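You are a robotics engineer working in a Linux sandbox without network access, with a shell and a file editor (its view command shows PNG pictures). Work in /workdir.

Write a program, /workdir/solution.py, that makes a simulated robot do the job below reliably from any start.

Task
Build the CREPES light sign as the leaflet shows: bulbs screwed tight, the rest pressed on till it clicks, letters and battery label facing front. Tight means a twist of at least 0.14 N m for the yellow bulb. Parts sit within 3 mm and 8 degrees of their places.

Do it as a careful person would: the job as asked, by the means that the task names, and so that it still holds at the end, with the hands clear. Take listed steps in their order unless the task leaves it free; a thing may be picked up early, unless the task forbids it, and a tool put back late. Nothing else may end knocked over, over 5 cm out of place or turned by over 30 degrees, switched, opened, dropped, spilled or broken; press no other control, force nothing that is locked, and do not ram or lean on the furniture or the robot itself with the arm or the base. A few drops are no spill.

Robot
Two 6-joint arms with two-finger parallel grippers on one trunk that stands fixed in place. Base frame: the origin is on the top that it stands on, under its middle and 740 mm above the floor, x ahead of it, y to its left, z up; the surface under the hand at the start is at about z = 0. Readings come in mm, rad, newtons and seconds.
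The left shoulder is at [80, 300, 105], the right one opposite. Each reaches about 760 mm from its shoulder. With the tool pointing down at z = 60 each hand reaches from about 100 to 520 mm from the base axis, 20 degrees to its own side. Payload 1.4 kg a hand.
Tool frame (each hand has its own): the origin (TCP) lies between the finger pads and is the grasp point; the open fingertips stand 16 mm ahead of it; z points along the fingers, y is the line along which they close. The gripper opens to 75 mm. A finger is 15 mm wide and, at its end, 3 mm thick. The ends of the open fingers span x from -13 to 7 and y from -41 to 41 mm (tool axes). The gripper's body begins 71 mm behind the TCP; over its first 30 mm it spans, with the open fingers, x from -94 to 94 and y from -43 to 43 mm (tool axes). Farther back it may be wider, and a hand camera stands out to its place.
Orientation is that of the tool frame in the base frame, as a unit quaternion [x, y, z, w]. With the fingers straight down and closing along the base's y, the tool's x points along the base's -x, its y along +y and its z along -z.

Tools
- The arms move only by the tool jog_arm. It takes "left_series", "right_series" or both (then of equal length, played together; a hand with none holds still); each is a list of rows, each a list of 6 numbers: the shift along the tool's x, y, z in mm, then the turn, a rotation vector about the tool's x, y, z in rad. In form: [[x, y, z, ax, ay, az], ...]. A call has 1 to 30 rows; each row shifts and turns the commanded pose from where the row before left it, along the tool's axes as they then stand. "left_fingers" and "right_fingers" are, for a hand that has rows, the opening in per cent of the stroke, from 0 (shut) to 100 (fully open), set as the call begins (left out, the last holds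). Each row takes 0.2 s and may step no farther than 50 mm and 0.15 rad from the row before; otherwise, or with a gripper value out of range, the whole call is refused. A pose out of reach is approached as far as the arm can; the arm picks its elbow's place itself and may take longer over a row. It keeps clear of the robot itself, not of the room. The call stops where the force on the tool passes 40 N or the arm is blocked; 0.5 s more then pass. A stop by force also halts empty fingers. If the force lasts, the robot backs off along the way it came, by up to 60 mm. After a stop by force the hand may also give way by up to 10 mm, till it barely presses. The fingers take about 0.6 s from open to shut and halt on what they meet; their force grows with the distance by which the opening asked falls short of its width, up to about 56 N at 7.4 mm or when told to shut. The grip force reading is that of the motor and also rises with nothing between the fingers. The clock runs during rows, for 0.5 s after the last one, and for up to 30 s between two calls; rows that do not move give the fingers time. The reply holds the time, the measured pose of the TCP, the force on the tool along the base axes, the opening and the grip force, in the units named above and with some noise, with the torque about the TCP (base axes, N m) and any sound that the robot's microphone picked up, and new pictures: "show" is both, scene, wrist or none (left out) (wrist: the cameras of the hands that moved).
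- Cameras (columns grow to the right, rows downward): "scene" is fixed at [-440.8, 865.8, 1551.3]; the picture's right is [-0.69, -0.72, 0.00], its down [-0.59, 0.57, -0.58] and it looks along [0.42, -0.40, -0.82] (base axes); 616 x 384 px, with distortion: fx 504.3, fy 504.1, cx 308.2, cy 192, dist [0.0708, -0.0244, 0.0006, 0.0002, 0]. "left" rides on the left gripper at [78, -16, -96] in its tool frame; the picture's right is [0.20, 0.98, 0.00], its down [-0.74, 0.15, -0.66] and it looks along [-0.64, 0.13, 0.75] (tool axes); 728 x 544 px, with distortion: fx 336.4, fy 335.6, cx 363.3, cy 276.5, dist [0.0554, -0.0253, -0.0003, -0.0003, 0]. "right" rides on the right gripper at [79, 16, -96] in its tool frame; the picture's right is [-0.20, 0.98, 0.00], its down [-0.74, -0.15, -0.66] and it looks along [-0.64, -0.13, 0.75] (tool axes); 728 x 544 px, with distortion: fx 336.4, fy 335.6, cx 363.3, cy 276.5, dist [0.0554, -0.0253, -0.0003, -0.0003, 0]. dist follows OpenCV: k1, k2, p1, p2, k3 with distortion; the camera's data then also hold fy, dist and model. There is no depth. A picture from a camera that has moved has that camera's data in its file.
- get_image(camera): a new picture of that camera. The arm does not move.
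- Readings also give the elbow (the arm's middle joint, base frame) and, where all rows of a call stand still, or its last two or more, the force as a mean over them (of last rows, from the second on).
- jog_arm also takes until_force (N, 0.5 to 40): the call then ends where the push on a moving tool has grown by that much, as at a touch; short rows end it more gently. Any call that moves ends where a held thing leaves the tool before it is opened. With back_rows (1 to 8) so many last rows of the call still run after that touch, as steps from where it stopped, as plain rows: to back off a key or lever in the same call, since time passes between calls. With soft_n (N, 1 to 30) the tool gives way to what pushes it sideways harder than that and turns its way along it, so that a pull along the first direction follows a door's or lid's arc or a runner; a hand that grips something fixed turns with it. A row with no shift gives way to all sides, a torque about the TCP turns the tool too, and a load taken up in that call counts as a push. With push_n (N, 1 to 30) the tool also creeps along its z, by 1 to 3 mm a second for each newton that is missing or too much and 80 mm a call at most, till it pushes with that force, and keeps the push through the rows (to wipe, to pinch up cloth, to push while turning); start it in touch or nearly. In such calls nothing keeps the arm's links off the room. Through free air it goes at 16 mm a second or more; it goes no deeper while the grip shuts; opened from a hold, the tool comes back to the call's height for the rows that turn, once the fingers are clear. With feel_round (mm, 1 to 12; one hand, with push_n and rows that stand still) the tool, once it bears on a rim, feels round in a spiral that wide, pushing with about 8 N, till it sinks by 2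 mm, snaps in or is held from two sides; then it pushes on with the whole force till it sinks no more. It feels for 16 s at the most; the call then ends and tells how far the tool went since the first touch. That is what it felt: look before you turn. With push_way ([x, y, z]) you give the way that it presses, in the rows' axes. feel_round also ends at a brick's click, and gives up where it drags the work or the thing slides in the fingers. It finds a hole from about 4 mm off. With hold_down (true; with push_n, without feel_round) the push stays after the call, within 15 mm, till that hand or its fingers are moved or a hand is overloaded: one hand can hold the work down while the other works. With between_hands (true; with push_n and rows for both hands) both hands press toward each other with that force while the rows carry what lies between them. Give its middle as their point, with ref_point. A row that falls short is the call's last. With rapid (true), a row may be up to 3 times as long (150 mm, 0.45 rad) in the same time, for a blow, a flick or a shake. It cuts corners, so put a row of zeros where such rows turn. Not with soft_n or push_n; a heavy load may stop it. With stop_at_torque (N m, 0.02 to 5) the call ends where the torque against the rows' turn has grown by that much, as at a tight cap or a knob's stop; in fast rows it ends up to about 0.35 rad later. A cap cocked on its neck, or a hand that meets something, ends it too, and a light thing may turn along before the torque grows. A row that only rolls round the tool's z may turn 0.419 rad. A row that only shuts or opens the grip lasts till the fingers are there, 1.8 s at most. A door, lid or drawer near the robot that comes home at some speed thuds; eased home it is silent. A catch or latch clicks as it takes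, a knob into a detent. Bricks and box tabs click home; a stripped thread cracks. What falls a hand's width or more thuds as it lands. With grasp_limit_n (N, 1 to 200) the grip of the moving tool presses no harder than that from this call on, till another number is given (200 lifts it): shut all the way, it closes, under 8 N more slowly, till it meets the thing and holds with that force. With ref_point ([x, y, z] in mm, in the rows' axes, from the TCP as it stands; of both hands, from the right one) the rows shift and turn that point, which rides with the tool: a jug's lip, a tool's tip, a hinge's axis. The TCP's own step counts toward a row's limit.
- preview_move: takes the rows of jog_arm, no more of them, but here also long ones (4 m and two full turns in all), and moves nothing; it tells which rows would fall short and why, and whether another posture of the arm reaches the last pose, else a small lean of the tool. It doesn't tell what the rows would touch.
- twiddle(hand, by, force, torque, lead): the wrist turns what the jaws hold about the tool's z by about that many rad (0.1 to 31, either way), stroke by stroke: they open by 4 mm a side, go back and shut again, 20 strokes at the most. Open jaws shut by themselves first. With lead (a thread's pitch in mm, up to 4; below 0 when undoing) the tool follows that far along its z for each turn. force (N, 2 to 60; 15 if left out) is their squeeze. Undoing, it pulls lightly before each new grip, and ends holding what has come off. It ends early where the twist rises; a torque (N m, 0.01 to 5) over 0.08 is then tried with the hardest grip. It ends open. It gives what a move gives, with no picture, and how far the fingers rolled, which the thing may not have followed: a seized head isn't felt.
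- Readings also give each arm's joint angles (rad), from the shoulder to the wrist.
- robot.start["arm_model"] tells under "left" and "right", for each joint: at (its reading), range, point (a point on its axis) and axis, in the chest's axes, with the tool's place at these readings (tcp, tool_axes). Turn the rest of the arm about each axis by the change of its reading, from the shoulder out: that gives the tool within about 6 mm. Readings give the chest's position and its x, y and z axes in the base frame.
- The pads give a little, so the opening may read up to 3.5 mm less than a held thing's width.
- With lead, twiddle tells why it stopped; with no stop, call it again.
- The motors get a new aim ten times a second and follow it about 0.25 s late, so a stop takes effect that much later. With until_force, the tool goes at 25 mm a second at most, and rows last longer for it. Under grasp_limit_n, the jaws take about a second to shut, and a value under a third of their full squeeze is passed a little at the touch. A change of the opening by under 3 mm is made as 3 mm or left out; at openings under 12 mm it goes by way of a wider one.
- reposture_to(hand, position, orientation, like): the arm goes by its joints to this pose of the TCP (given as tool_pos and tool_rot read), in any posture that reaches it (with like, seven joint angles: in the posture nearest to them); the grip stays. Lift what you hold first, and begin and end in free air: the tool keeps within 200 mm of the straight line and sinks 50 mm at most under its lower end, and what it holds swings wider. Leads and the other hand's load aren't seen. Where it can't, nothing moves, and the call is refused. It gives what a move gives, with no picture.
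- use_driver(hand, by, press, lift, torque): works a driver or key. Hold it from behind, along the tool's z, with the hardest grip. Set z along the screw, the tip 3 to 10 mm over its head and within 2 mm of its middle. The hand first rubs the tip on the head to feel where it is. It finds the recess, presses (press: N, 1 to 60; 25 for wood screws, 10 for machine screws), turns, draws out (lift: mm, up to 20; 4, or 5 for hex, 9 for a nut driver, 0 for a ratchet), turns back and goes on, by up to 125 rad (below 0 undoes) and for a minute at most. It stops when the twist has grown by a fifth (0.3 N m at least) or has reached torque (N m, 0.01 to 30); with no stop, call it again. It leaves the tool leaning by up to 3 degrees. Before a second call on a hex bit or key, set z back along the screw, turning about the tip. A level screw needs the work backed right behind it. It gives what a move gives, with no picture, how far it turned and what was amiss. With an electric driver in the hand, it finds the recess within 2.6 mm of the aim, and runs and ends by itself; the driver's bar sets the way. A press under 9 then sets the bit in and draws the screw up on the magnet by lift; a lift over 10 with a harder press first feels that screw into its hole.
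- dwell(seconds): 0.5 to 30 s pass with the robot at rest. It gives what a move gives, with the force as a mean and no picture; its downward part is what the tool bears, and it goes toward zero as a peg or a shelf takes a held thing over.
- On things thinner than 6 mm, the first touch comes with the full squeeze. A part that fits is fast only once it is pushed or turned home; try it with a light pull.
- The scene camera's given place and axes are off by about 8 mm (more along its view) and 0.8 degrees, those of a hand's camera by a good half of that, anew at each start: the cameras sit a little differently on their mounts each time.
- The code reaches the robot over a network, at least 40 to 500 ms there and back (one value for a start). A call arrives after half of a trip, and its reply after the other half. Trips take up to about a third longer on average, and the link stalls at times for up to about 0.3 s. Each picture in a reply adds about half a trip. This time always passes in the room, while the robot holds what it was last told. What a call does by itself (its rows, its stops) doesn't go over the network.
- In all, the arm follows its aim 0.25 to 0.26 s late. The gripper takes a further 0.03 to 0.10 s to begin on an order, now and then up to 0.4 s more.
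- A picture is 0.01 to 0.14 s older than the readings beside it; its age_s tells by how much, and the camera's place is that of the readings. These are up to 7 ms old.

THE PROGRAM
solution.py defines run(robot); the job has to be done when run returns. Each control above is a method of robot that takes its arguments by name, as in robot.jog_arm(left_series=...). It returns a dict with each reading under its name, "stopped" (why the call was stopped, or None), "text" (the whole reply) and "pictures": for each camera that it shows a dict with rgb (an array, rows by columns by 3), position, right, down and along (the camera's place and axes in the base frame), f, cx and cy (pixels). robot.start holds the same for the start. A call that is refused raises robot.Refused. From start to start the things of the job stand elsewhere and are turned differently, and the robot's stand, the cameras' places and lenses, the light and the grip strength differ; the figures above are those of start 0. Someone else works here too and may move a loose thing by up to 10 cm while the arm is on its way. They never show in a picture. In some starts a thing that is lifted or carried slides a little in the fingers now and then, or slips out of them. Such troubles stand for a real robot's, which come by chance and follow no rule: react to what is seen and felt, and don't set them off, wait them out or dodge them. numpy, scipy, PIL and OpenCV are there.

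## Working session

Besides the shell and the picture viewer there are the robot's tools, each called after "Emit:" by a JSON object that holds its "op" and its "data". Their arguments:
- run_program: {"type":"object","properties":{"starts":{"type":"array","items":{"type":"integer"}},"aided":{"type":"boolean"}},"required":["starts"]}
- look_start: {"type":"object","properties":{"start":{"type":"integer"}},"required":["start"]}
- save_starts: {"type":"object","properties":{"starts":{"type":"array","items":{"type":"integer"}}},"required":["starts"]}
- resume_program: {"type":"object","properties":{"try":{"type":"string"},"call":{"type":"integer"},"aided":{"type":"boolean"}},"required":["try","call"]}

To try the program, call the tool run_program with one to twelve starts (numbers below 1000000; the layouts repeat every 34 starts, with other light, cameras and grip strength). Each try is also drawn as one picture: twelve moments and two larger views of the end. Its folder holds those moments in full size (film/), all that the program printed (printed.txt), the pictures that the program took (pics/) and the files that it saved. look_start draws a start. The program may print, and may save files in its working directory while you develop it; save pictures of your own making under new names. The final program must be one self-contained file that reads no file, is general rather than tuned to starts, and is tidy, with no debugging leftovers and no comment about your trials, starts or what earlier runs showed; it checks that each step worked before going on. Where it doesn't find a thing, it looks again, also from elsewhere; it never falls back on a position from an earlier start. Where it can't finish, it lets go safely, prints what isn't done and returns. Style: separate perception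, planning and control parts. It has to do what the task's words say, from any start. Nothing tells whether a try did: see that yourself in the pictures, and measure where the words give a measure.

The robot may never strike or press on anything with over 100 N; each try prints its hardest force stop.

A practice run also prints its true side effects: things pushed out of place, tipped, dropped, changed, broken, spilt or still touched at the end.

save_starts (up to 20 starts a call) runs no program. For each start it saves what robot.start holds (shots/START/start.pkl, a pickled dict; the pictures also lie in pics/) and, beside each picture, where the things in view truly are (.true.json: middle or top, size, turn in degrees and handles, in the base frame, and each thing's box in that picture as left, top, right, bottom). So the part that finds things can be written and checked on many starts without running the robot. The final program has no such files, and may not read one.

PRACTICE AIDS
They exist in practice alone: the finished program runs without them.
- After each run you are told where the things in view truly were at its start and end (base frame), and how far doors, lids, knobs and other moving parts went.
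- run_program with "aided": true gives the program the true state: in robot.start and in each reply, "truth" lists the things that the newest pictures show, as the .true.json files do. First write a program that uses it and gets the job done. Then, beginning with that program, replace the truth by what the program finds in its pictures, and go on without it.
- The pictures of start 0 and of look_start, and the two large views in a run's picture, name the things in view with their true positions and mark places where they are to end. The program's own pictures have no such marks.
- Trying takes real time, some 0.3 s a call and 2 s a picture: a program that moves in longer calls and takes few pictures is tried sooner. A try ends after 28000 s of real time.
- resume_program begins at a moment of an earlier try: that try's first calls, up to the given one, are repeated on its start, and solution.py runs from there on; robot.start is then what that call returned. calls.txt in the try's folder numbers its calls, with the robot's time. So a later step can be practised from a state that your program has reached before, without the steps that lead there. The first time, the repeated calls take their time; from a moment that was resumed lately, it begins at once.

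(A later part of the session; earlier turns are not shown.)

```bash
cd /workdir; cat src/70*.py src/75*.py
```

```text
# ----------------------------------------------------------------------------------------------
# Control: the arms
# ----------------------------------------------------------------------------------------------

MOST_ROWS = 30
SWIFT, FAST, STEADY, SLOW = (90.0, 0.28), (46.0, 0.14), (22.0, 0.07), (8.0, 0.03)
# How far a joint's aim runs ahead before it follows (rad), and how hard it then presses (N m per rad).
SLACK, STIFFNESS = np.radians([0.1, 0.4, 0.4, 0.3, 0.4, 0.2]), np.array([330.0, 330.0, 330.0, 13.0, 13.0, 13.0])


class Setback(Exception):
    """A step did not go as planned; the caller looks again and plans anew."""


def paced(poses, pace, gentle_ends=False):
    """Row ends along a stack of poses (the first left out), at most a pace (mm, rad) apart."""
    steps = to_step(inverse(poses[:-1]) @ poses[1:])
    lengths = np.maximum(np.linalg.norm(steps[:, :3], axis=1) / pace[0], np.linalg.norm(steps[:, 3:], axis=1) / pace[1])
    marks = np.concatenate([[0.0], np.cumsum(lengths + 1e-9)])
    sizes = np.ones(int(np.ceil(marks[-1])))
    if gentle_ends:
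        sizes = np.concatenate([[0.4], sizes, [0.4]])
    ends = []
    for mark in np.cumsum(sizes) / sizes.sum() * marks[-1]:
        k = min(np.searchsorted(marks, mark), len(poses) - 1) - 1
        ends.append(blend(poses[k], poses[k + 1], (mark - marks[k]) / (marks[k + 1] - marks[k])))
    return ends


class Arm:
    """One arm: its readings, its true pose, and moves given as true poses."""

    def __init__(self, rig, hand):
        self.rig, self.hand, self.calibration = rig, hand, rig.calibration
        self.shape = HandShape(hand)
        self.aim = self.reading
        self.mount, self.mount_support = None, 0.0

    def value(self, name):
        return self.rig.reply[f"{self.hand}_{name}"]

    @property
    def reading(self):
        return pose(Rotation.from_quat(self.value("tool_rot")).as_matrix(), self.value("tool_pos"))

    @property
    def joints(self):
        return arm_joints(self.hand, self.reading)

    @property
    def tool(self):
        return self.calibration.true_tool(self.hand, self.joints)

    @property
    def gap(self):
        return self.value("finger_gap")

    def joints_for(self, tool):
        return self.calibration.read_joints(self.hand, tool)

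    def as_read(self, tool):
        return arm_pose(self.hand, self.joints_for(tool))

    def bearing(self, tool, point, force):
        """What to add to the joints' aim so that the tool, held up at a pose, exerts a force at a point."""
        _, points, axes = arm_chain(self.hand, self.joints_for(tool))
        return 1e-3 * np.sum(np.cross(point - points, force) * axes, -1) / STIFFNESS

    def astray(self, end):
        """Whether the tool is farther from a row end than the joints' slack explains."""
        distance, angle = apart(self.reading, end)
        return distance > 9.0 or angle > 0.06

    @property
    def strained(self):
        """Whether the force on the tool is more than the joints' friction explains."""
        return norm(self.value("wrist_force")) > 12.0

    def line(self, start, end, pace):
        """Row ends for a straight move between true poses."""
        return paced(np.array([self.as_read(start), self.as_read(end)]), pace)

    def way(self, joints, pace=FAST):
        """Row ends for a route given in joint angles."""
        return paced(arm_pose(self.hand, joints), pace, gentle_ends=True)

    def rows(self, ends, longest):
        """The rows that lead from the present aim through these poses."""
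        rows = []
        for start, end in zip([self.aim] + ends, ends):
            stops = [start] + paced(np.array([start, end]), longest)
            rows += [to_step(inverse(a) @ b).round(5).tolist() for a, b in zip(stops, stops[1:])]
        return rows

    def jog(self, ends, gap=None, look=False, **options):
        """Runs through row ends (as read); returns why it was stopped, or None."""
        rows = self.rows(ends, (147.0, 0.44) if options.get("rapid") else (49.0, 0.148))
        if gap is not None:
            options[f"{self.hand}_fingers"] = float(np.clip(100 * gap / STROKE, 0, 100))
        for chunk in np.array_split(np.arange(len(rows)), -(-len(rows) // MOST_ROWS)):
            if look and chunk[-1] == len(rows) - 1:
                options["show"] = "wrist"
            reply = self.rig.call("jog_arm", **{f"{self.hand}_series": [rows[k] for k in chunk]}, **options)
            halted = reply["stopped"] or next((key for key in reply if "out of reach" in key), None)
            if halted:
                self.aim = self.reading
                return reply["stopped"] or (halted if self.astray(ends[-1]) else None)
        self.aim = ends[-1]
        return None

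    def resume(self):
        """Takes the aim back to where the tool is, after it has not got to a row end."""
        self.jog([self.reading])
        if self.astray(self.aim):
            self.aim = self.reading

    def grip(self, gap, **options):
        return self.jog([self.aim], gap, **options)

    def correct(self, tool, pace=SLOW, look=False):
        """Moves the aim by as much as the tool is off a true pose."""
        ends = paced(np.array([self.aim, self.aim @ inverse(self.reading) @ self.as_read(tool)]), pace)
        return self.jog(ends + ends[-1:] * look, look=look)


class Descent:
    """Comes down to tool poses the same way each time, so that the joints' slack repeats and can be allowed for."""

    def __init__(self, arm, tool):
        back = arm.joints_for(shift(0, 0, 7.0) @ tool) - arm.joints_for(tool)
        self.arm, self.back = arm, np.copysign(np.maximum(np.abs(back), 2.4 * SLACK), back)
        self.lag, self.hovers = -np.copysign(SLACK, back), 0

    def aim_for(self, tool, extra=0.0):
        return arm_pose(self.arm.hand, self.arm.joints_for(tool) + self.lag + extra)

    def hover(self, tool, look=True):
        """Goes to a pose in free air and notes how far the joints stay behind; returns what stopped it, or None."""
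        over, end = self.aim_for(tool, self.back), self.aim_for(tool)
        ends = paced(np.array([self.arm.aim, over]), (12.0, 0.04)) + [over] + paced(np.array([over, end]), (4.0, 0.03))
        stopped = self.arm.jog(ends + [end], look=look)
        if not stopped and self.arm.astray(end):
            self.arm.resume()
            return "something is in the way"
        self.hovers += 1
        self.lag += (arm_joints(self.arm.hand, self.arm.aim) - self.arm.joints - self.lag) * (0.8 if self.hovers == 1 else 0.55)
        return stopped

    def sink(self, tool):
        return self.arm.jog(paced(np.array([self.arm.aim, self.aim_for(tool)]), (4.0, 0.03)))

    def bear(self, tool, point, force):
        """Aims so that the tool, held up at a pose, presses straight down at a point with that force."""
        start, end = self.arm.aim, self.aim_for(tool, self.arm.bearing(tool, point, -force * UP))
        return self.arm.jog([blend(start, end, share) for share in (0.3, 0.6, 0.8, 1.0, 1.0)])


class Rig:
    """The robot: its two arms, its last reply and what is known of its errors."""

    def __init__(self, robot):
        self.robot, self.reply, self.heard = robot, robot.start, ""
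        self.calibration = Calibration()
        self.arms = {hand: Arm(self, hand) for hand in HANDS}

    def call(self, name, **arguments):
        try:
            self.reply = getattr(self.robot, name)(**arguments)
        except self.robot.Refused as refusal:
            raise Setback(f"a move was refused: {refusal}") from None
        self.heard += str(self.reply.get("heard") or "")
        return self.reply

    @property
    def clicked(self):
        return "snap" in self.heard or "click" in self.heard

    def links(self, seeing):
        """Sets of points whose hulls hold the robot's post and arms, but for one arm's wrist and hand."""
        cube = np.array(list(product((-1.0, 1.0), repeat=3)))
        chains = [(np.array([[0.0, 0.0, 20.0], [-220.0, 0.0, 600.0]]), 32.0)]
        for hand, arm in self.arms.items():
            tool, points, _ = arm_chain(hand, self.calibration.true_joints(hand, arm.joints))
            chain = np.vstack([points[0] * [1, 1, 0.3], points[1:5], carry(tool, [-40.0, 0.0, -30.0])])
            chains.append((chain[:4] if arm is seeing else chain, 42.0))
        for chain, radius in chains:
            for start, end in zip(chain, chain[1:]):
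                yield (np.linspace(start, end, 8)[:, None] + radius * cube).reshape(-1, 3)

    def shot(self, hand):
        """A hand's picture: that of the last reply if it has one, else a new one."""
        if hand not in (self.reply.get("pictures") or {}):
            self.arms[hand].jog([self.arms[hand].aim], look=True)
        return self.reply["pictures"][hand]
# ----------------------------------------------------------------------------------------------
# Perception with the hands' cameras
# ----------------------------------------------------------------------------------------------

BODY_ROW = 435
COLOUR_HEIGHTS = {RED: 20.0, YELLOW: 50.0, PALE: 24.0}
# The steps (mm and rad, in the tool frame) by which a held part may have slid and turned.
SHORT_SLIDES = [(x, 0, z, 0, pitch, 0) for x, z, pitch in ((0, 0, 0), (0, 0, 0.2), (0, 0, -0.2), (7, 3, 0), (-7, 3, 0), (0, 7, 0))]
LONG_SLIDES = [(x, 0, z, 0, pitch, 0) for pitch in (0, 0.4, -0.4, 0.9, -0.9)
               for x, z in ((0, 0), (0, 14), (0, 27), (14, 8), (-14, 8), (14, 21), (-14, 21), (27, 12), (-27, 12))]
LONG_SLIDES += [(0, 0, 0, x, 0, z) for x, z in ((0.17, 0), (-0.17, 0), (0, 0.17), (0, -0.17))]


@dataclass(eq=False)
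class Thing:
    """A part of the kit: where it was last seen, how credibly, and the grips and views already tried on it."""
    kind: Kind
    pose: np.ndarray
    credit: float = 1.0
    seat: Seat = None
    seated: bool = False
    oriented: bool = False
    dropped: bool = False
    shunned: list = field(default_factory=list)
    views: list = field(default_factory=list)

    @property
    def middle(self):
        return carry(self.pose, self.kind.model.middle)

    @property
    def upright(self):
        return abs(self.pose[2, 2]) > 0.9


@dataclass(eq=False)
class Clue:
    """What pictures have shown at one place, as (picture, thing), and the views that were aimed at it."""
    finds: list
    views: list = field(default_factory=list)

    def is_about(self, thing):
        first = self.finds[0][1]
        return first.kind.colour == thing.kind.colour and norm(first.middle - thing.middle) < 35

    def vote(self, kind):
        return sum(thing.credit for _, thing in self.finds if thing.kind is kind)

    def best(self, kind):
        return max((thing for _, thing in self.finds if thing.kind is kind), key=lambda thing: thing.credit)


def nearest_rest(kind, frame):
    """The rest that is most like a pose, and that pose made to lie so, at its own height."""
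    ups = np.array([rest[2, :3] for rest in kind.rests])
    up = frame[2, :3]
    if kind.round:
        ups = ups @ turn(2, np.arctan2(up[1], up[0]) - np.arctan2(ups[-1, 1], ups[-1, 0])).T
    index = np.argmax(ups @ up)
    rotation = swing(frame[:3, :3] @ ups[index], UP) @ frame[:3, :3]
    return kind.rests[index], pose(rotation, carry(frame, kind.model.middle) - rotation @ kind.model.middle)


class Eyes:
    """Takes pictures with the true camera poses, and finds and measures things in them."""

    def __init__(self, rig, kinds):
        self.rig, self.calibration, self.kinds = rig, rig.calibration, kinds
        self.base, self.globe = base_model(), globe_model()
        self.base_skin = self.base.skin(4)
        self.fingers = {side: fingers_model([side], 0.0) for side in (-1, 1)}

    def find_mount(self, arm):
        """Finds the camera's true place on the gripper from the outline of the open fingers."""
        picture = Picture(self.rig.shot(arm.hand))
        picture.hidden[BODY_ROW:] = 1
        guess, model = inverse(picture.given) @ arm.reading, fingers_model((-1, 1), arm.gap)
        spread = spread_of(4.0, 0.3, inverse(guess)[:3, 3])
        starts = [shift(x, y, 0) @ guess for x, y in ((0, 0), (5, 0), (-5, 0), (0, 5), (0, -5))]
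        fit = max((fit_model(model, picture, guess, spread, [16, 10, 6, 3, 1.5], start=start) for start in starts),
                  key=lambda fit: fit.support)
        if arm.mount is None or fit.support > arm.mount_support:
            arm.mount, arm.mount_support = inverse(fit.seen_from), fit.support

    def picture(self, arm):
        """A picture in which the robot's own parts are marked."""
        picture = Picture(self.rig.shot(arm.hand))
        picture.arm, picture.joints, picture.gap = arm, arm.joints, arm.gap
        self.placed(picture)
        picture.hidden[BODY_ROW:] = 1
        for link in self.rig.links(arm):
            picture.cover(carry(inverse(picture.camera), link), 2)
        picture.body = picture.hidden.copy()
        for side in (-1, 1):
            rings = finger_rings(FINGER + [FINGER_ROOT], side) + [0, side * arm.gap / 2, 0]
            for k in range(len(rings) - 1):
                picture.cover(carry(inverse(arm.mount), rings[k:k + 2].reshape(-1, 3)), 4)
        return picture

    def placed(self, picture):
        picture.tool = self.calibration.true_tool(picture.arm.hand, picture.joints)
        picture.camera = picture.tool @ picture.arm.mount
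        return picture

    def measure(self, picture, model, guess, spread, reaches, others=(), start=np.eye(4)):
        """Fits a model that stands in the room; others are (model, pose) that may hide it; start is a first step."""
        into = inverse(picture.camera)
        lever = adjoint(inverse(guess) @ picture.tool)
        spread = spread + lever @ self.calibration.doubt(picture.arm.hand, picture.joints) @ lever.T
        blockers = [(other, into @ at) for other, at in others]
        return fit_model(model, picture, into @ guess, spread, reaches, blockers, into @ guess @ start)

    def measure_base(self, picture, others):
        """Fits the base from nearby, and from a little to each side if that does not meet its edges well."""
        fits = [self.measure(picture, self.base, self.calibration.base, spread_of(1.0, 0.2), [14, 9, 6, 3, 2, 1.5], others)]
        if fits[0].support < 0.7:
            fits += [self.measure(picture, self.base, self.calibration.base, spread_of(3.0, 0.4), [6, 3, 2, 1.5], others,
                                  shift(x, y, 0)) for x, y in ((4, 0), (-4, 0), (0, 4), (0, -4))]
        return max(fits, key=lambda fit: fit.support + 0.03 * (fit is fits[0]))

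    def measure_resting(self, picture, kind, guess, slack, reaches, others=()):
        """Fits a part that may have slid and turned on what it rests on; returns the fit and its pose."""
        spin = 0.1 if kind.round and guess[2, 2] > 0.9 else slack
        spread = spread_of([slack, slack, 1], [0.7, 0.7, spin], kind.model.middle, guess[:3, :3].T)
        fit = self.measure(picture, kind.model, guess, spread, reaches, others)
        return fit, nearest_rest(kind, picture.camera @ fit.seen_from)[1]

    def measure_held(self, picture, model, guess, shifts, turns, reaches, others):
        """Fits a model between the fingers; the guess and its deviations (mm, degrees) are in the tool frame."""
        into, spread = inverse(picture.arm.mount), spread_of(shifts, turns, inverse(guess)[:3, 3], guess[:3, :3].T)
        blockers = [(self.fingers[side], into @ shift(0, side * picture.gap / 2, 0)) for side in (-1, 1)]
        blockers += [(other, inverse(picture.camera) @ at) for other, at in others]
        hidden, picture.hidden = picture.hidden, picture.body
        fit = fit_model(model, picture, into @ guess, spread, reaches, blockers)
        picture.hidden = hidden
        return fit

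    def find_nearby(self, picture, kind, guess, others=()):
        """Fits a resting part that may be a finger's width from the guess; returns the fit and its pose."""
        near = [(model, at) for model, at in others if norm((at - guess)[:3, 3]) < 150 + norm(model.high)]
        tries = [self.measure_resting(picture, kind, guess, 6.0, [20, 14, 9, 6, 3, 2], near)]
        if tries[0][0].support < 0.7:
            tries += [self.measure_resting(picture, kind, shift(x, y, 0) @ guess, 5.0, [14, 9, 6, 3, 2], near)
                      for x, y in ((10, 0), (-10, 0), (0, 10), (0, -10))]
        return max(tries, key=lambda found: found[0].support * min(found[0].count, 40))

    def find_on_seat(self, picture, kind, seat, place):
        """How high over a seat, which has that pose, a part stands on it; None if none does."""
        model, heights = (self.globe, (0.0, -THREAD_LENGTH)) if kind.name == "bulb" else (kind.model, (2.0, seat.lead))
        fit = max((self.measure(picture, model, place @ shift(0, 0, height), spread_of([0.5, 0.5, 5], 0.5),
                                [14, 9, 6, 3, 2, 1.5]) for height in heights), key=lambda fit: fit.support * fit.count)
        offset = carry(inverse(place) @ picture.camera @ fit.seen_from, model.middle) - model.middle
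        standing = norm(offset[:2]) < 6.0 and min(heights) - 6.0 < offset[2] < max(heights) + 6.0
        return offset[2] if standing and fit.support > 0.45 and fit.count > 20 else None

    def find_held(self, picture, kind, gripped, others):
        """A held part's pose in the tool frame, and whether it has slid since it was gripped."""
        def fitted(step, shifts, turns, reaches):
            guess = from_step(np.array(step, float)) @ gripped
            return self.measure_held(picture, kind.model, guess, shifts, 0.5 if kind.name == "bulb" else turns, reaches, others)

        def merit(fit):
            return fit.support * fit.count

        firm = loose = fitted(np.zeros(6), [1.5, 0.7, 1.5], [1.0, 1.5, 1.0], [9, 6, 3, 2, 1.5])
        for enough, steps, twist in ((0.7, SHORT_SLIDES, 1.5), (0.5, LONG_SLIDES, 5.0)):
            if loose.support < enough:
                leeway = [6.0, 0.7, 6.0], [twist, 12.0, twist]
                likely = sorted(steps, key=lambda step: -merit(fitted(step, *leeway, [16, 6])))[:4]
                loose = max([loose] + [fitted(step, *leeway, [16, 10, 6, 3, 2, 1.5]) for step in likely], key=merit)
        slid = loose.support > firm.support + 0.2 and loose.count > firm.count
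        return picture.arm.mount @ (loose if slid else firm).seen_from, slid

    def confirms(self, picture, thing):
        """Whether a picture shows a known part where it is thought to be."""
        return self.measure_resting(picture, thing.kind, thing.pose, 2.0, [4, 2])[0].support > 0.55

    def empty_above(self, picture, things):
        """For each pixel, the height down to which it is known to look through empty space."""
        into, floor = inverse(picture.camera), np.full(picture.hidden.shape, 255, np.uint8)
        blue = cv2.dilate(cv2.morphologyEx(np.uint8(picture.looks[BLUE] > 128), cv2.MORPH_CLOSE, disc(22)), disc(6))
        shapes = [(carry(self.calibration.base, self.base_skin[::7]), HIGH_STEP, blue)]
        shapes += [(points, points[:, 2].max() - 3, 1) for points in (carry(thing.pose, thing.kind.shell) for thing in things)]
        rim = np.c_[arc(0, 0, 36, 36, 0, 330, 12), np.full(12, 0.7 * BLOCK_TOP - BLOCK_FLOOR)]
        block = [thing.pose[:3, 3] + rim for thing in things if thing.kind.name == "bulb" and thing.upright]
        if block and np.ptp(block, (0, 1)).max() < 200:
            shapes.append((np.vstack(block), BLOCK_TOP, 1))
        for points, top, fitting in sorted(shapes, key=lambda shape: -shape[1]):
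            outline = np.zeros_like(floor)
            picture.cover(carry(into, points), 5, outline)
            floor[(outline & fitting) > 0] = min(top, 255)
        floor[cv2.morphologyEx(np.uint8(picture.looks[TABLE] > 128), cv2.MORPH_OPEN, disc(2)) > 0] = 0
        return cv2.morphologyEx(floor, cv2.MORPH_OPEN, disc(3))

    def learn(self, picture, fit, expected=None):
        self.calibration.learn(picture.arm.hand, picture.joints, picture.arm.mount, fit, expected)
        self.placed(picture)

    def search_base(self, picture):
        """Looks for the sign's base, near its known place if it has one; returns the fit or None."""
        if self.calibration.sightings:
            known = self.calibration.base
            centre, half, turns = known[:3, 3] + 45.0 * UP, 350.0, [heading(known) + np.radians(np.arange(-12, 13, 3))]
        else:
            blue = patches((picture.looks[BLUE] > 128) & (picture.hidden == 0))
            flats = [flat for flat in (laid_flat(picture, patch, 45.0) for patch in blue) if foot_distance(flat[0]) < 700]
            centre, area = max(flats, key=lambda flat: flat[1], default=(None, 0.0))
            if area < 35000:
                return None
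            half, turns = 400.0, np.radians(np.arange(0, 360, 4)).reshape(2, -1)
        overhead = Overhead(picture, BLUE, picture.hidden, centre, half, 5.0)
        matches = [overhead.best(self.base, self.base_skin, np.eye(4), yaws) for yaws in turns]
        fits = [fit_model(self.base, picture, inverse(picture.camera) @ match.pose, spread_of(15, 3), [20, 14, 9, 6, 3, 2])
                for match in matches if match.shown > 0.4 and match.agreement > 0.4]
        fits = [fit for fit in fits if fit.support > 0.55 and fit.count > 150 and self._ends_agree(picture, fit)]
        return max(fits, key=lambda fit: fit.support, default=None)

    def _ends_agree(self, picture, fit):
        """Whether the blue ends where the fitted base does; its sockets alone would also fit one place along."""
        eye, votes = inverse(fit.seen_from)[:3, 3], []
        for end, (xs, zs, blue) in product((-1, 1), (((185, 200), [HIGH_STEP], True), ((235, 255), [0, HIGH_STEP], False))):
            points = np.array(list(product(np.multiply(end, xs), (22, 35, 55, 68), zs)), float)
            pixels = picture.project(carry(fit.seen_from, points))
            on_base = self.base.first_hit(np.tile(eye, (len(points), 1)), unit(points - eye)) != NOTHING
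            shown = picture.shows(pixels) & (on_base == blue)
            votes.append(None if shown.sum() < 3 else (picture.look_of(BLUE, pixels)[shown].mean() > 0.5) == blue)
        expected = self.calibration.sightings and apart(self.calibration.base, picture.camera @ fit.seen_from)[0] < 25
        return False not in votes and (all(votes[:2]) or all(votes[2:]) or bool(expected))

    def search_parts(self, picture, known, rests):
        """Parts, other than the known ones, in a picture from afar; rests lists (kind, rest, how likely)."""
        taken, found = np.zeros_like(picture.hidden), []

        def take(thing):
            picture.cover(carry(inverse(picture.camera) @ thing.pose, thing.kind.shell), 3, taken)

        for thing in known:
            take(thing)
        for colour in {kind.colour for kind, _, _ in rests}:
            for pixels in patches((picture.looks[colour] > 128) & (picture.hidden == 0) & (taken == 0)):
                while len(pixels) > 40:
                    centre, area = laid_flat(picture, pixels, COLOUR_HEIGHTS[colour])
                    steep = unit(picture.camera[:3, 3] - centre)[2] > 0.45
                    if not (steep and area < (7000 if colour == PALE else 14000) and foot_distance(centre) < 860):
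                        break
                    overhead = Overhead(picture, colour, taken, centre, 95 + area / 200, 2.5)
                    thing = self._identify(picture, overhead, [rest for rest in rests if rest[0].colour == colour
                                                               and area > rest[0].least_area])
                    if thing is None:
                        break
                    found.append(thing)
                    take(thing)
                    pixels = pixels[taken[pixels[:, 1], pixels[:, 0]] == 0]
        return found

    def _identify(self, picture, overhead, rests):
        """The part that explains a patch best, or None."""
        options = [(overhead.best(kind.model, kind.skin, rest, kind.yaws(rest)), kind, odds) for kind, rest, odds in rests]
        options.sort(key=lambda option: -option[0].gain * option[2])
        best, best_score = None, 0.0
        for match, kind, odds in options[:3]:
            if match.shown < 0.6 or match.agreement < 0.35 or match.gain < 0.85 * options[0][0].gain * options[0][2]:
                continue
            fit, frame = self.measure_resting(picture, kind, match.pose, 4.0, [6, 4, 3, 2])
            score = match.gain * odds * np.sqrt(fit.support)
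            if fit.support > 0.45 and score > best_score and self._stands_alone(picture, kind, frame):
                sight = overhead.eye - frame[:3, 3]
                clarity = match.shown ** 6 * unit(sight)[2] ** 2 * 300.0 / max(np.linalg.norm(sight), 300.0)
                best, best_score = Thing(kind, frame, fit.support * odds * clarity), score
        return best

    @staticmethod
    def _stands_alone(picture, kind, frame):
        """Whether a pale part has the table round it, unlike a pale patch on something else."""
        if kind.colour != PALE:
            return True
        points, near, far = carry(inverse(picture.camera) @ frame, kind.shell), *np.zeros((2,) + picture.hidden.shape, np.uint8)
        picture.cover(points, 5, near)
        picture.cover(points, 14, far)
        ring = (far > near) & (picture.hidden == 0)
        return ring.any() and np.mean((picture.looks[STEEL] > 128)[ring] & (picture.looks[PALE] < 128)[ring]
                                      & (picture.looks[BLACK] < 128)[ring]) > 0.7

    def likeliest_letter(self, picture, kind, frame):
        """Which letter a close picture shows at a pose, given what it was taken for."""
        middle = carry(frame, kind.model.middle)
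        overhead = Overhead(picture, RED, picture.hidden, middle, 110.0, 2.5)
        rest = shift(*-middle[:2], 0) @ frame
        gains = {other.name: overhead.best(other.model, other.skin, rest, [0.0]).gain + 120.0 * (other is kind)
                 for other in self.kinds.values() if other.colour == RED}
        return self.kinds[max(gains, key=gains.get)]

    def read_label(self, picture, frame):
        """The battery's pose with its label in front and the label's band on top; None if no band shows."""
        band = np.mgrid[-13:14:3, -14:-13, 42:70:2].reshape(3, -1).T
        best, most = None, 0.12
        for rotation in (np.eye(3), turn(0, np.pi), turn(1, np.pi), turn(2, np.pi)):
            middle = self.kinds["battery"].model.middle
            option = frame @ shift(*middle) @ pose(rotation) @ shift(*-middle)
            pixels = picture.pixels_of(carry(option, band))
            facing = unit(picture.camera[:3, 3] - carry(option, band.mean(0))) @ -option[:3, 1]
            share = np.mean(picture.look_of(GREEN, pixels) * picture.shows(pixels))
            if facing > 0.2 and share > most:
                best, most = option, share
        return best
```

```bash
cd /workdir; cat src/78*.py src/80*.py
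```

```text
# ----------------------------------------------------------------------------------------------
# Perception: what is known of the table
# ----------------------------------------------------------------------------------------------

LEVELS, TALLEST, WALL = (0, 45, 70, 100, 135, 175, 220), 275, 900
ZONE_MARGIN = 120.0


class Room:
    """The parts, the sign's base, and a bound on the height of all else; places not seen count as taken."""

    def __init__(self, calibration, base):
        self.calibration, self.base, self.base_skin = calibration, base, base.skin(2)
        self.things, self.lost, self.seats = [], [], seats()
        self.landmarks = [np.array([x, side * y]) for side in (-1, 1) for x, y in ((-60, 360), (260, 420), (420, 300))]
        self.fixtures, self.accounted = np.zeros((2,) + MAP_SHAPE, np.int16)
        for x, y, radius, top in ((0, 0, 52, 260), (ARM_FOOT[0], ARM_FOOT[1], 56, 150), (ARM_FOOT[0], -ARM_FOOT[1], 56, 150)):
            stamp_column(self.fixtures, x, y, radius, top)
        for y in np.linspace(-1.1, 1.1, 21) * ARM_FOOT[1]:
            stamp_column(self.accounted, 0, y, 150, TALLEST)
        plate = np.mgrid[-38:39:2, -102:103:2, -100:-99].reshape(3, -1).T
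        stamp_points(self.fixtures, np.vstack([plate + ARM_FOOT * [1, side, 1] for side in (-1, 1)]))
        self.forget_space()

    def forget_space(self):
        self.ceiling = np.full(np.divide(MAP_SHAPE, 2).astype(int), TALLEST, np.int16)

    def carve(self, picture, floor):
        """Lowers the bound wherever a picture looks through empty space, for each pixel down to its floor."""
        for level in LEVELS:
            cells = np.argwhere(self.ceiling > level)
            points = np.c_[MAP_CORNER + 2 * MAP_CELL * (cells + 0.5), np.full(len(cells), level)]
            pixels = picture.pixels_of(points)
            through = picture.shows(pixels) & (unit(picture.camera[:3, 3] - points)[:, 2] > 0.38)
            through[through] = floor[tuple(pixels[through, ::-1].round().astype(int).T)] <= level
            self.ceiling[tuple(cells[through].T)] = level

    def unexplained(self):
        """The bound on heights, but for what the base, the parts and the robot account for."""
        accounted, ceiling = self.accounted.copy(), self.ceiling.repeat(2, 0).repeat(2, 1)
        if self.calibration.sightings:
            outline = np.int32(map_cells(carry(self.calibration.base, self.base.corners * [1.1, 1.3, 0]))[::-1]).T.copy()
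            cv2.fillConvexPoly(accounted, cv2.convexHull(outline), 100)
        return ceiling * (ceiling > np.maximum(accounted, self.accounted))

    def lacks(self, kind):
        return KIT_COUNTS[kind.name] - sum(thing.kind is kind for thing in self.things)

    def loose(self, kind):
        return [thing for thing in self.things if thing.kind is kind and not thing.seated]

    def empty_seats(self, kind):
        return [seat for seat in self.seats if seat.kind == kind.name and all(thing.seat is not seat for thing in self.things)]

    def follow_base(self):
        """Moves the parts that stand on the base along with it."""
        for thing in self.things:
            if thing.seat:
                thing.pose = self.calibration.base @ thing.seat.frame @ shift(0, 0, (thing.pose - thing.seat.frame)[2, 3])

    def is_taken(self, place):
        """Whether a known part covers a place on the table."""
        return any(norm((carry(thing.pose, thing.kind.skin) - place)[:, :2], axis=1).min() < 12.0 for thing in self.things)

    def enter(self, thing):
        self.things.append(thing)
        self.landmarks.append(thing.middle[:2])
        stamp_column(self.accounted, *thing.middle[:2], 25 + 0.5 * np.ptp(carry(thing.pose, thing.kind.shell)[:, :2], 0).max(), 100)
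        self.lost = [other for other in self.lost if self.lacks(other.kind)]
        if thing.kind.name == "bulb" and thing.upright and not thing.seat:
            stamp_column(self.fixtures, *thing.middle[:2], 54, BLOCK_TOP + 1)

    def lose(self, thing):
        """Strikes a part off; bulbs that stand in one block go astray together."""
        in_block = [other for other in self.loose(thing.kind) if thing.kind.name == "bulb" and other.seat is None
                    and abs(other.pose[2, 3] - BLOCK_FLOOR) < 8]
        for other in in_block if thing in in_block else [thing]:
            self.things.remove(other)
            self.lost.append(other)

    def rename(self, thing, kind):
        """Settles which letter a part is; the least credible one of that kind takes over its former name."""
        namesakes = [other for other in self.loose(kind) if other.credit < np.inf]
        if kind is not thing.kind and not self.lacks(kind):
            if not namesakes:
                return
            min(namesakes, key=lambda other: other.credit).kind = thing.kind
        thing.kind, thing.credit = kind, np.inf

    def zone(self, margin):
        """The part of the room round the robot and the kit; walls may stand beyond it."""
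        places = list(self.landmarks)
        if self.calibration.sightings:
            places += list(carry(self.calibration.base, self.base.corners)[:, :2])
        hull = cv2.convexHull(np.int32(map_cells(np.array(places))[::-1]).T.copy())
        zone = cv2.fillConvexPoly(np.zeros(MAP_SHAPE, np.uint8), hull, 1)
        return cv2.polylines(zone, [hull], True, 1, int(2 * margin / MAP_CELL)) > 0

    def heights(self, without=(), coming=()):
        """The map of heights without some parts, and with others that are yet to come."""
        others = self.unexplained()
        others = cv2.dilate(cv2.morphologyEx(others * (others > LEVELS[1]), cv2.MORPH_OPEN, disc(3)), disc(7))
        heights = np.where(self.zone(ZONE_MARGIN), np.maximum(others, self.fixtures), np.int16(WALL))
        if self.calibration.sightings:
            stamp_points(heights, carry(self.calibration.base, self.base_skin))
        for thing in [*self.things, *coming]:
            if thing not in without:
                stamp_points(heights, carry(thing.pose, thing.kind.skin))
        for thing in self.lost:
            stamp_column(heights, *thing.middle[:2], 140, 90 if thing.upright else 40)
        return heights

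    def free_spots(self, thing, count=26):
        """Places on the bare table, with their distance from anything else, the roomiest first."""
        bare = cv2.morphologyEx(np.uint8(self.unexplained() == 0), cv2.MORPH_CLOSE, disc(4))
        free = (self.heights([thing]) == 0) & (bare > 0)
        places = np.mgrid[160:640:20, -580:581:20].reshape(2, -1).T.astype(float)
        width = ndimage.distance_transform_edt(free)[map_cells(places)] * MAP_CELL
        radius = foot_distance(places)
        merit = np.where((width > 48) & (radius > 190) & (radius < 570), np.minimum(width, 130), -1.0)
        merit *= self.zone(30.0)[map_cells(places)]
        spots = []
        while len(spots) < count and merit.max() > 0:
            best = merit.argmax()
            spots.append((places[best], width[best]))
            merit[np.linalg.norm(places - places[best], axis=1) < 70] = -1.0
        return spots
# ----------------------------------------------------------------------------------------------
# Control: taking, carrying and putting down
# ----------------------------------------------------------------------------------------------

PARKED = np.array([-0.5, -0.35, 1.2, 1.45, np.pi / 2, 0.0])
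DRAG_PRESS, DRAG_FRICTION = 8.0, 0.4


class NoWay(Setback):
    """No free way was found, and nothing has moved."""


@dataclass
class Hold:
    """A part in a hand: its pose in the tool frame as it was gripped, and as it was last seen."""
    arm: Arm
    thing: Thing
    grip: Grip
    gripped: np.ndarray
    in_tool: np.ndarray

    @property
    def pose(self):
        return self.arm.tool @ self.in_tool

    def tool_for(self, frame):
        return frame @ inverse(self.in_tool)


class Mover:
    """Moves the arms and the parts about without touching anything else."""

    def __init__(self, rig, eyes, room):
        self.rig, self.eyes, self.room = rig, eyes, room
        self.hold = None

    def reach(self, arm, *without, coming=()):
        """What an arm can do while the other is parked, leaving some parts out of account."""
        heights = self.room.heights(without, coming)
        parked, points, _ = arm_chain(OTHER[arm.hand], PARKED)
        for x, y, _ in np.linspace(points[2], parked[:3, 3], 5):
            stamp_column(heights, x, y, 85, WALL)
        return Reach(arm.shape, self.rig.calibration, Terrain(heights))

    def reaches(self, *without, coming=()):
        return {hand: self.reach(arm, *without, coming=coming) for hand, arm in self.rig.arms.items()}

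    def move(self, arm, ends, gap=None, look=False, **options):
        """Runs through row ends that should meet nothing."""
        stopped = arm.jog(ends + ends[-1:] * look, gap, look, **options)
        if look and not stopped and arm.astray(ends[-1]):
            arm.resume()
            stopped = "it fell short" if apart(arm.reading, ends[-1])[0] > 20.0 else None
        self.checked(stopped)

    def checked(self, stopped=None):
        """Makes sure that a held part is still there and that the last move was not stopped."""
        hold = self.hold
        if hold and hold.arm.gap < 0.45 * hold.grip.width:
            hold.thing.pose, hold.thing.dropped, self.hold = hold.pose, True, None
            self.room.lose(hold.thing)
            raise Setback(f"the {hold.thing.kind.name} slipped out of the fingers")
        if stopped:
            raise Setback(f"a move was cut short: {stopped}")

    def travel(self, arm, joints, gap=None, first=(), look=True):
        """Goes through the row ends of first, then by a free way to the joint angles."""
        hold = self.hold if self.hold and self.hold.arm is arm else None
        start = arm_joints(arm.hand, first[-1]) if len(first) else arm.joints
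        load = carry(hold.in_tool, hold.thing.kind.shell) if hold else None
        path = self.reach(arm, hold and hold.thing).route(start, joints, max(arm.gap, gap or 0.0), load)
        if path is None:
            raise NoWay(f"no free way for the {arm.hand} arm")
        self.move(arm, [*first, *arm.way(path)], gap, look)
        arm.aim = blend(arm.aim, arm.reading, 0.75)

    def rise(self, arm, height):
        """Raises the hand straight up, if it is lower than that."""
        reach, here = self.reach(arm), arm.tool
        path = [reach.joints(reach.eased(shift(0, 0, step) @ here)) for step in np.arange(0.0, height - here[2, 3], 10.0)]
        if len(path) > 1:
            arm.jog(arm.way(np.clip(path, reach.low, reach.high)))

    def park(self, arm):
        if np.abs(arm.joints - PARKED)[:5].max() > 0.1:
            self.travel(arm, np.append(PARKED[:5], np.clip(arm.joints[5], -1.0, 1.0)), look=False)

    def working_arm(self, hand):
        self.park(self.rig.arms[OTHER[hand]])
        return self.rig.arms[hand]

    def bring(self, arm, tool, within, tries=2):
        """Corrects the aim till the tool is that near a pose; returns how far off it stays."""
        for _ in range(tries):
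            distance, angle = apart(arm.tool, tool)
            if distance < within and angle < within / 80 or distance > 9.0 or arm.strained:
                break
            arm.correct(tool)
        return apart(arm.tool, tool)[0]

    def back_off(self, arm, gap=None, look=False):
        """Opens the fingers, if asked, and draws the hand back along itself."""
        if gap is not None:
            arm.grip(gap)
        here = arm.tool
        ends = arm.line(here, self.reach(arm).eased(here @ shift(0, 0, -BACK_OFF)), STEADY)
        arm.jog(ends + ends[-1:] * look, look=look)

    def come_near(self, hand, thing, source, tool, gap):
        """Goes to just behind a tool pose at a part and measures the part; returns the arm and that pose anew."""
        arm = self.working_arm(hand)
        reach = self.reach(arm, thing)
        self.travel(arm, reach.joints(reach.eased(tool @ shift(0, 0, -BACK_OFF))), gap)
        found = self.sight(arm, thing, source)
        corrected = thing.pose @ inverse(source) @ tool
        distance, angle = apart(tool, corrected)
        if distance > 16 or angle > 0.25 or reach.room(corrected) < -0.01 or reach.clearance(corrected, gap) < 0.0:
            raise Setback(f"the {thing.kind.name} does not lie as was thought")
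        return arm, found @ inverse(source) @ tool

    def sight(self, arm, thing, source):
        """Measures a resting part from nearby and makes sure what it is; returns its pose as this arm sees it."""
        picture, kind = self.eyes.picture(arm), thing.kind
        others = [(other.kind.model, other.pose) for other in self.room.things if other is not thing]
        fit, found = self.eyes.find_nearby(picture, kind, source, others + [(self.eyes.base, self.rig.calibration.base)])
        face_on = abs(unit(picture.camera[:3, 3] - thing.middle) @ source[:3, 1]) > 0.55
        if kind.colour == RED and fit.count > 20 and face_on and thing.credit < np.inf:
            self.room.rename(thing, self.eyes.likeliest_letter(picture, kind, found))
            if thing.kind is not kind:
                raise Setback(f"the {kind.name} has turned out to be the {thing.kind.name}")
        if fit.support < 0.4 or fit.count < 20:
            self.room.lose(thing)
            raise Setback(f"the {kind.name} is not where it was")
        if abs(source[2, 3] - nearest_rest(kind, source)[0][2, 3]) < 8:
            self.eyes.learn(picture, fit, at_height(found, nearest_rest(kind, source)[0]))
        found = nearest_rest(kind, picture.camera @ fit.seen_from)[1]
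        thing.pose = at_height(found, source)
        return found

    def take(self, thing, transfer):
        """Goes to a part, measures it from nearby and grips it."""
        grip, gap = transfer.grip, opening_for(transfer.grip.width)
        thing.shunned.append((transfer.hand, grip))
        arm, tool = self.come_near(transfer.hand, thing, transfer.source, transfer.source @ grip.tool, gap)
        over = self.reach(arm).eased(tool @ shift(0, 0, -0.75 * BACK_OFF))
        stopped = arm.jog(arm.line(arm.tool, over, SLOW) + arm.line(over, tool, (12.0, 0.04)))
        if not stopped and self.bring(arm, tool, 1.8) < 5.0:
            arm.grip(0.0, grasp_limit_n=thing.kind.squeeze)
            if abs(arm.gap - grip.width + 1.0) < 5.0:
                astray = to_step(inverse(arm.tool) @ tool) * ([1, 0, 1, 1, 1, 1] if thing.kind.name == "bulb" else
                                                               [1, 0, 1, 0, 1, 0])
                in_tool = from_step(astray) @ inverse(grip.tool)
                self.hold, thing.seat = Hold(arm, thing, grip, in_tool, in_tool), None
                return
        self.back_off(arm, gap)
        raise Setback(f"the {thing.kind.name} was not gripped")

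    def regard(self, picture):
        """Measures anew how the held part sits in the fingers, and whether it has slid."""
        hold = self.hold
        near = [(thing.kind.model, thing.pose) for thing in self.room.things
                if thing is not hold.thing and norm(thing.middle - picture.camera[:3, 3]) < 150]
        hold.in_tool, slid = self.eyes.find_held(picture, hold.thing.kind, hold.gripped, near)
        if slid:
            hold.gripped = hold.in_tool

    def lift_clear(self):
        """Raises the held part straight up, out of what it may be caught in; returns whether it is still held."""
        hold = self.hold
        self.rise(hold.arm, hold.arm.tool[2, 3] + np.clip(125.0 - carry(hold.pose, hold.thing.kind.shell)[:, 2].min(), 0.0, 45.0))
        try:
            self.regard(self.eyes.picture(hold.arm))
            self.checked()
        except Setback as setback:
            print(setback)
        return self.hold is not None

    def carry_over(self, target, lift, over, spare=0.0):
        """Lifts the held part and brings it to that high over a pose, or up to spare higher if there is room."""
        hold, first = self.hold, []
        arm, here, reach = hold.arm, hold.arm.tool, self.reach(hold.arm, hold.thing)
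        if lift:
            first += arm.line(here, shift(0, 0, lift) @ here, SLOW)
            first += arm.line(shift(0, 0, lift) @ here, reach.eased(shift(0, 0, lift + 15) @ here), STEADY)
        for height in over + np.linspace(spare, 0.0, 1 + int(spare / 8)):
            tool = reach.eased(hold.tool_for(shift(0, 0, height) @ target))
            if reach.room(tool) > -0.02 and reach.clearance(tool, arm.gap) > LEAST_CLEARANCE:
                break
        self.travel(arm, reach.joints(tool), first=first)

    def put_down(self, target):
        """Sets the held part, which hangs just over a place on the table, down there."""
        hold, arm = self.hold, self.hold.arm
        self.regard(self.eyes.picture(arm))
        tool, reach = hold.tool_for(shift(0, 0, -1.5) @ target), self.reach(arm, hold.thing)
        if reach.room(tool) < -0.03 or reach.clearance(tool, opening_for(hold.grip.width)) < -6.0:
            raise NoWay(f"the {hold.thing.kind.name} has slid too far to be put down there")
        over = reach.eased(shift(0, 0, 10) @ tool)
        arm.jog(arm.line(arm.tool, over, SLOW) + arm.line(over, tool, (5.0, 0.03)))
        self.checked()
        self.let_go(shift(*(hold.pose - target)[:2, 3], 0) @ target, opening_for(hold.grip.width))

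    def abandon(self):
        """Lowers the held part till it meets something, and lets go of it there."""
        hold, arm = self.hold, self.hold.arm
        height = max(carry(hold.pose, hold.thing.kind.shell)[:, 2].min(), 1.0)
        arm.jog(arm.line(arm.tool, shift(0, 0, -height) @ arm.tool, SLOW), until_force=10.0)
        self.let_go(hold.pose, opening_for(hold.grip.width))
        hold.thing.dropped = True
        self.room.lose(hold.thing)

    def let_go(self, frame, gap, seat=None):
        hold, self.hold = self.hold, None
        hold.thing.pose, hold.thing.seat, hold.thing.shunned = frame, seat, []
        self.room.follow_base()
        self.back_off(hold.arm, gap)

    def drag(self, thing, drag):
        """Presses the shut fingertips on a part, draws it along the table, and measures it where it ends up."""
        arm, tool = self.come_near(drag.hand, thing, thing.pose, drag.tool, 0.0)
        over = shift(0, 0, 12) @ tool
        slide = pose(position=np.outer(np.linspace(0, 1, 2 + int(norm(drag.pull) / 10)), drag.pull) - 2.5 * UP) @ tool
        forces = DRAG_PRESS * (np.outer(ramp(np.arange(len(slide)), 0, 2), DRAG_FRICTION * unit(drag.pull)) - UP)
        pressed = [arm_pose(arm.hand, arm.joints_for(step) + arm.bearing(step, step[:3, 3], force))
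                   for step, force in zip(slide, forces)]
        stopped = arm.jog(arm.line(arm.tool, over, SLOW) + paced(np.array([arm.as_read(over), pressed[0]]), (6.0, 0.03))
                          + pressed[:1] + pressed + pressed[-1:])
        thing.pose, thing.shunned = shift(*(arm.tool - tool)[:2, 3], 0) @ thing.pose, []
        here, reach = arm.tool, self.reach(arm, thing)
        over = reach.eased(shift(0, 0, 14) @ here)
        self.move(arm, arm.line(here, over, SLOW) + arm.line(over, reach.eased(over @ shift(0, 0, -25)), STEADY), look=True)
        self.sight(arm, thing, thing.pose)
        self.checked(stopped)
```

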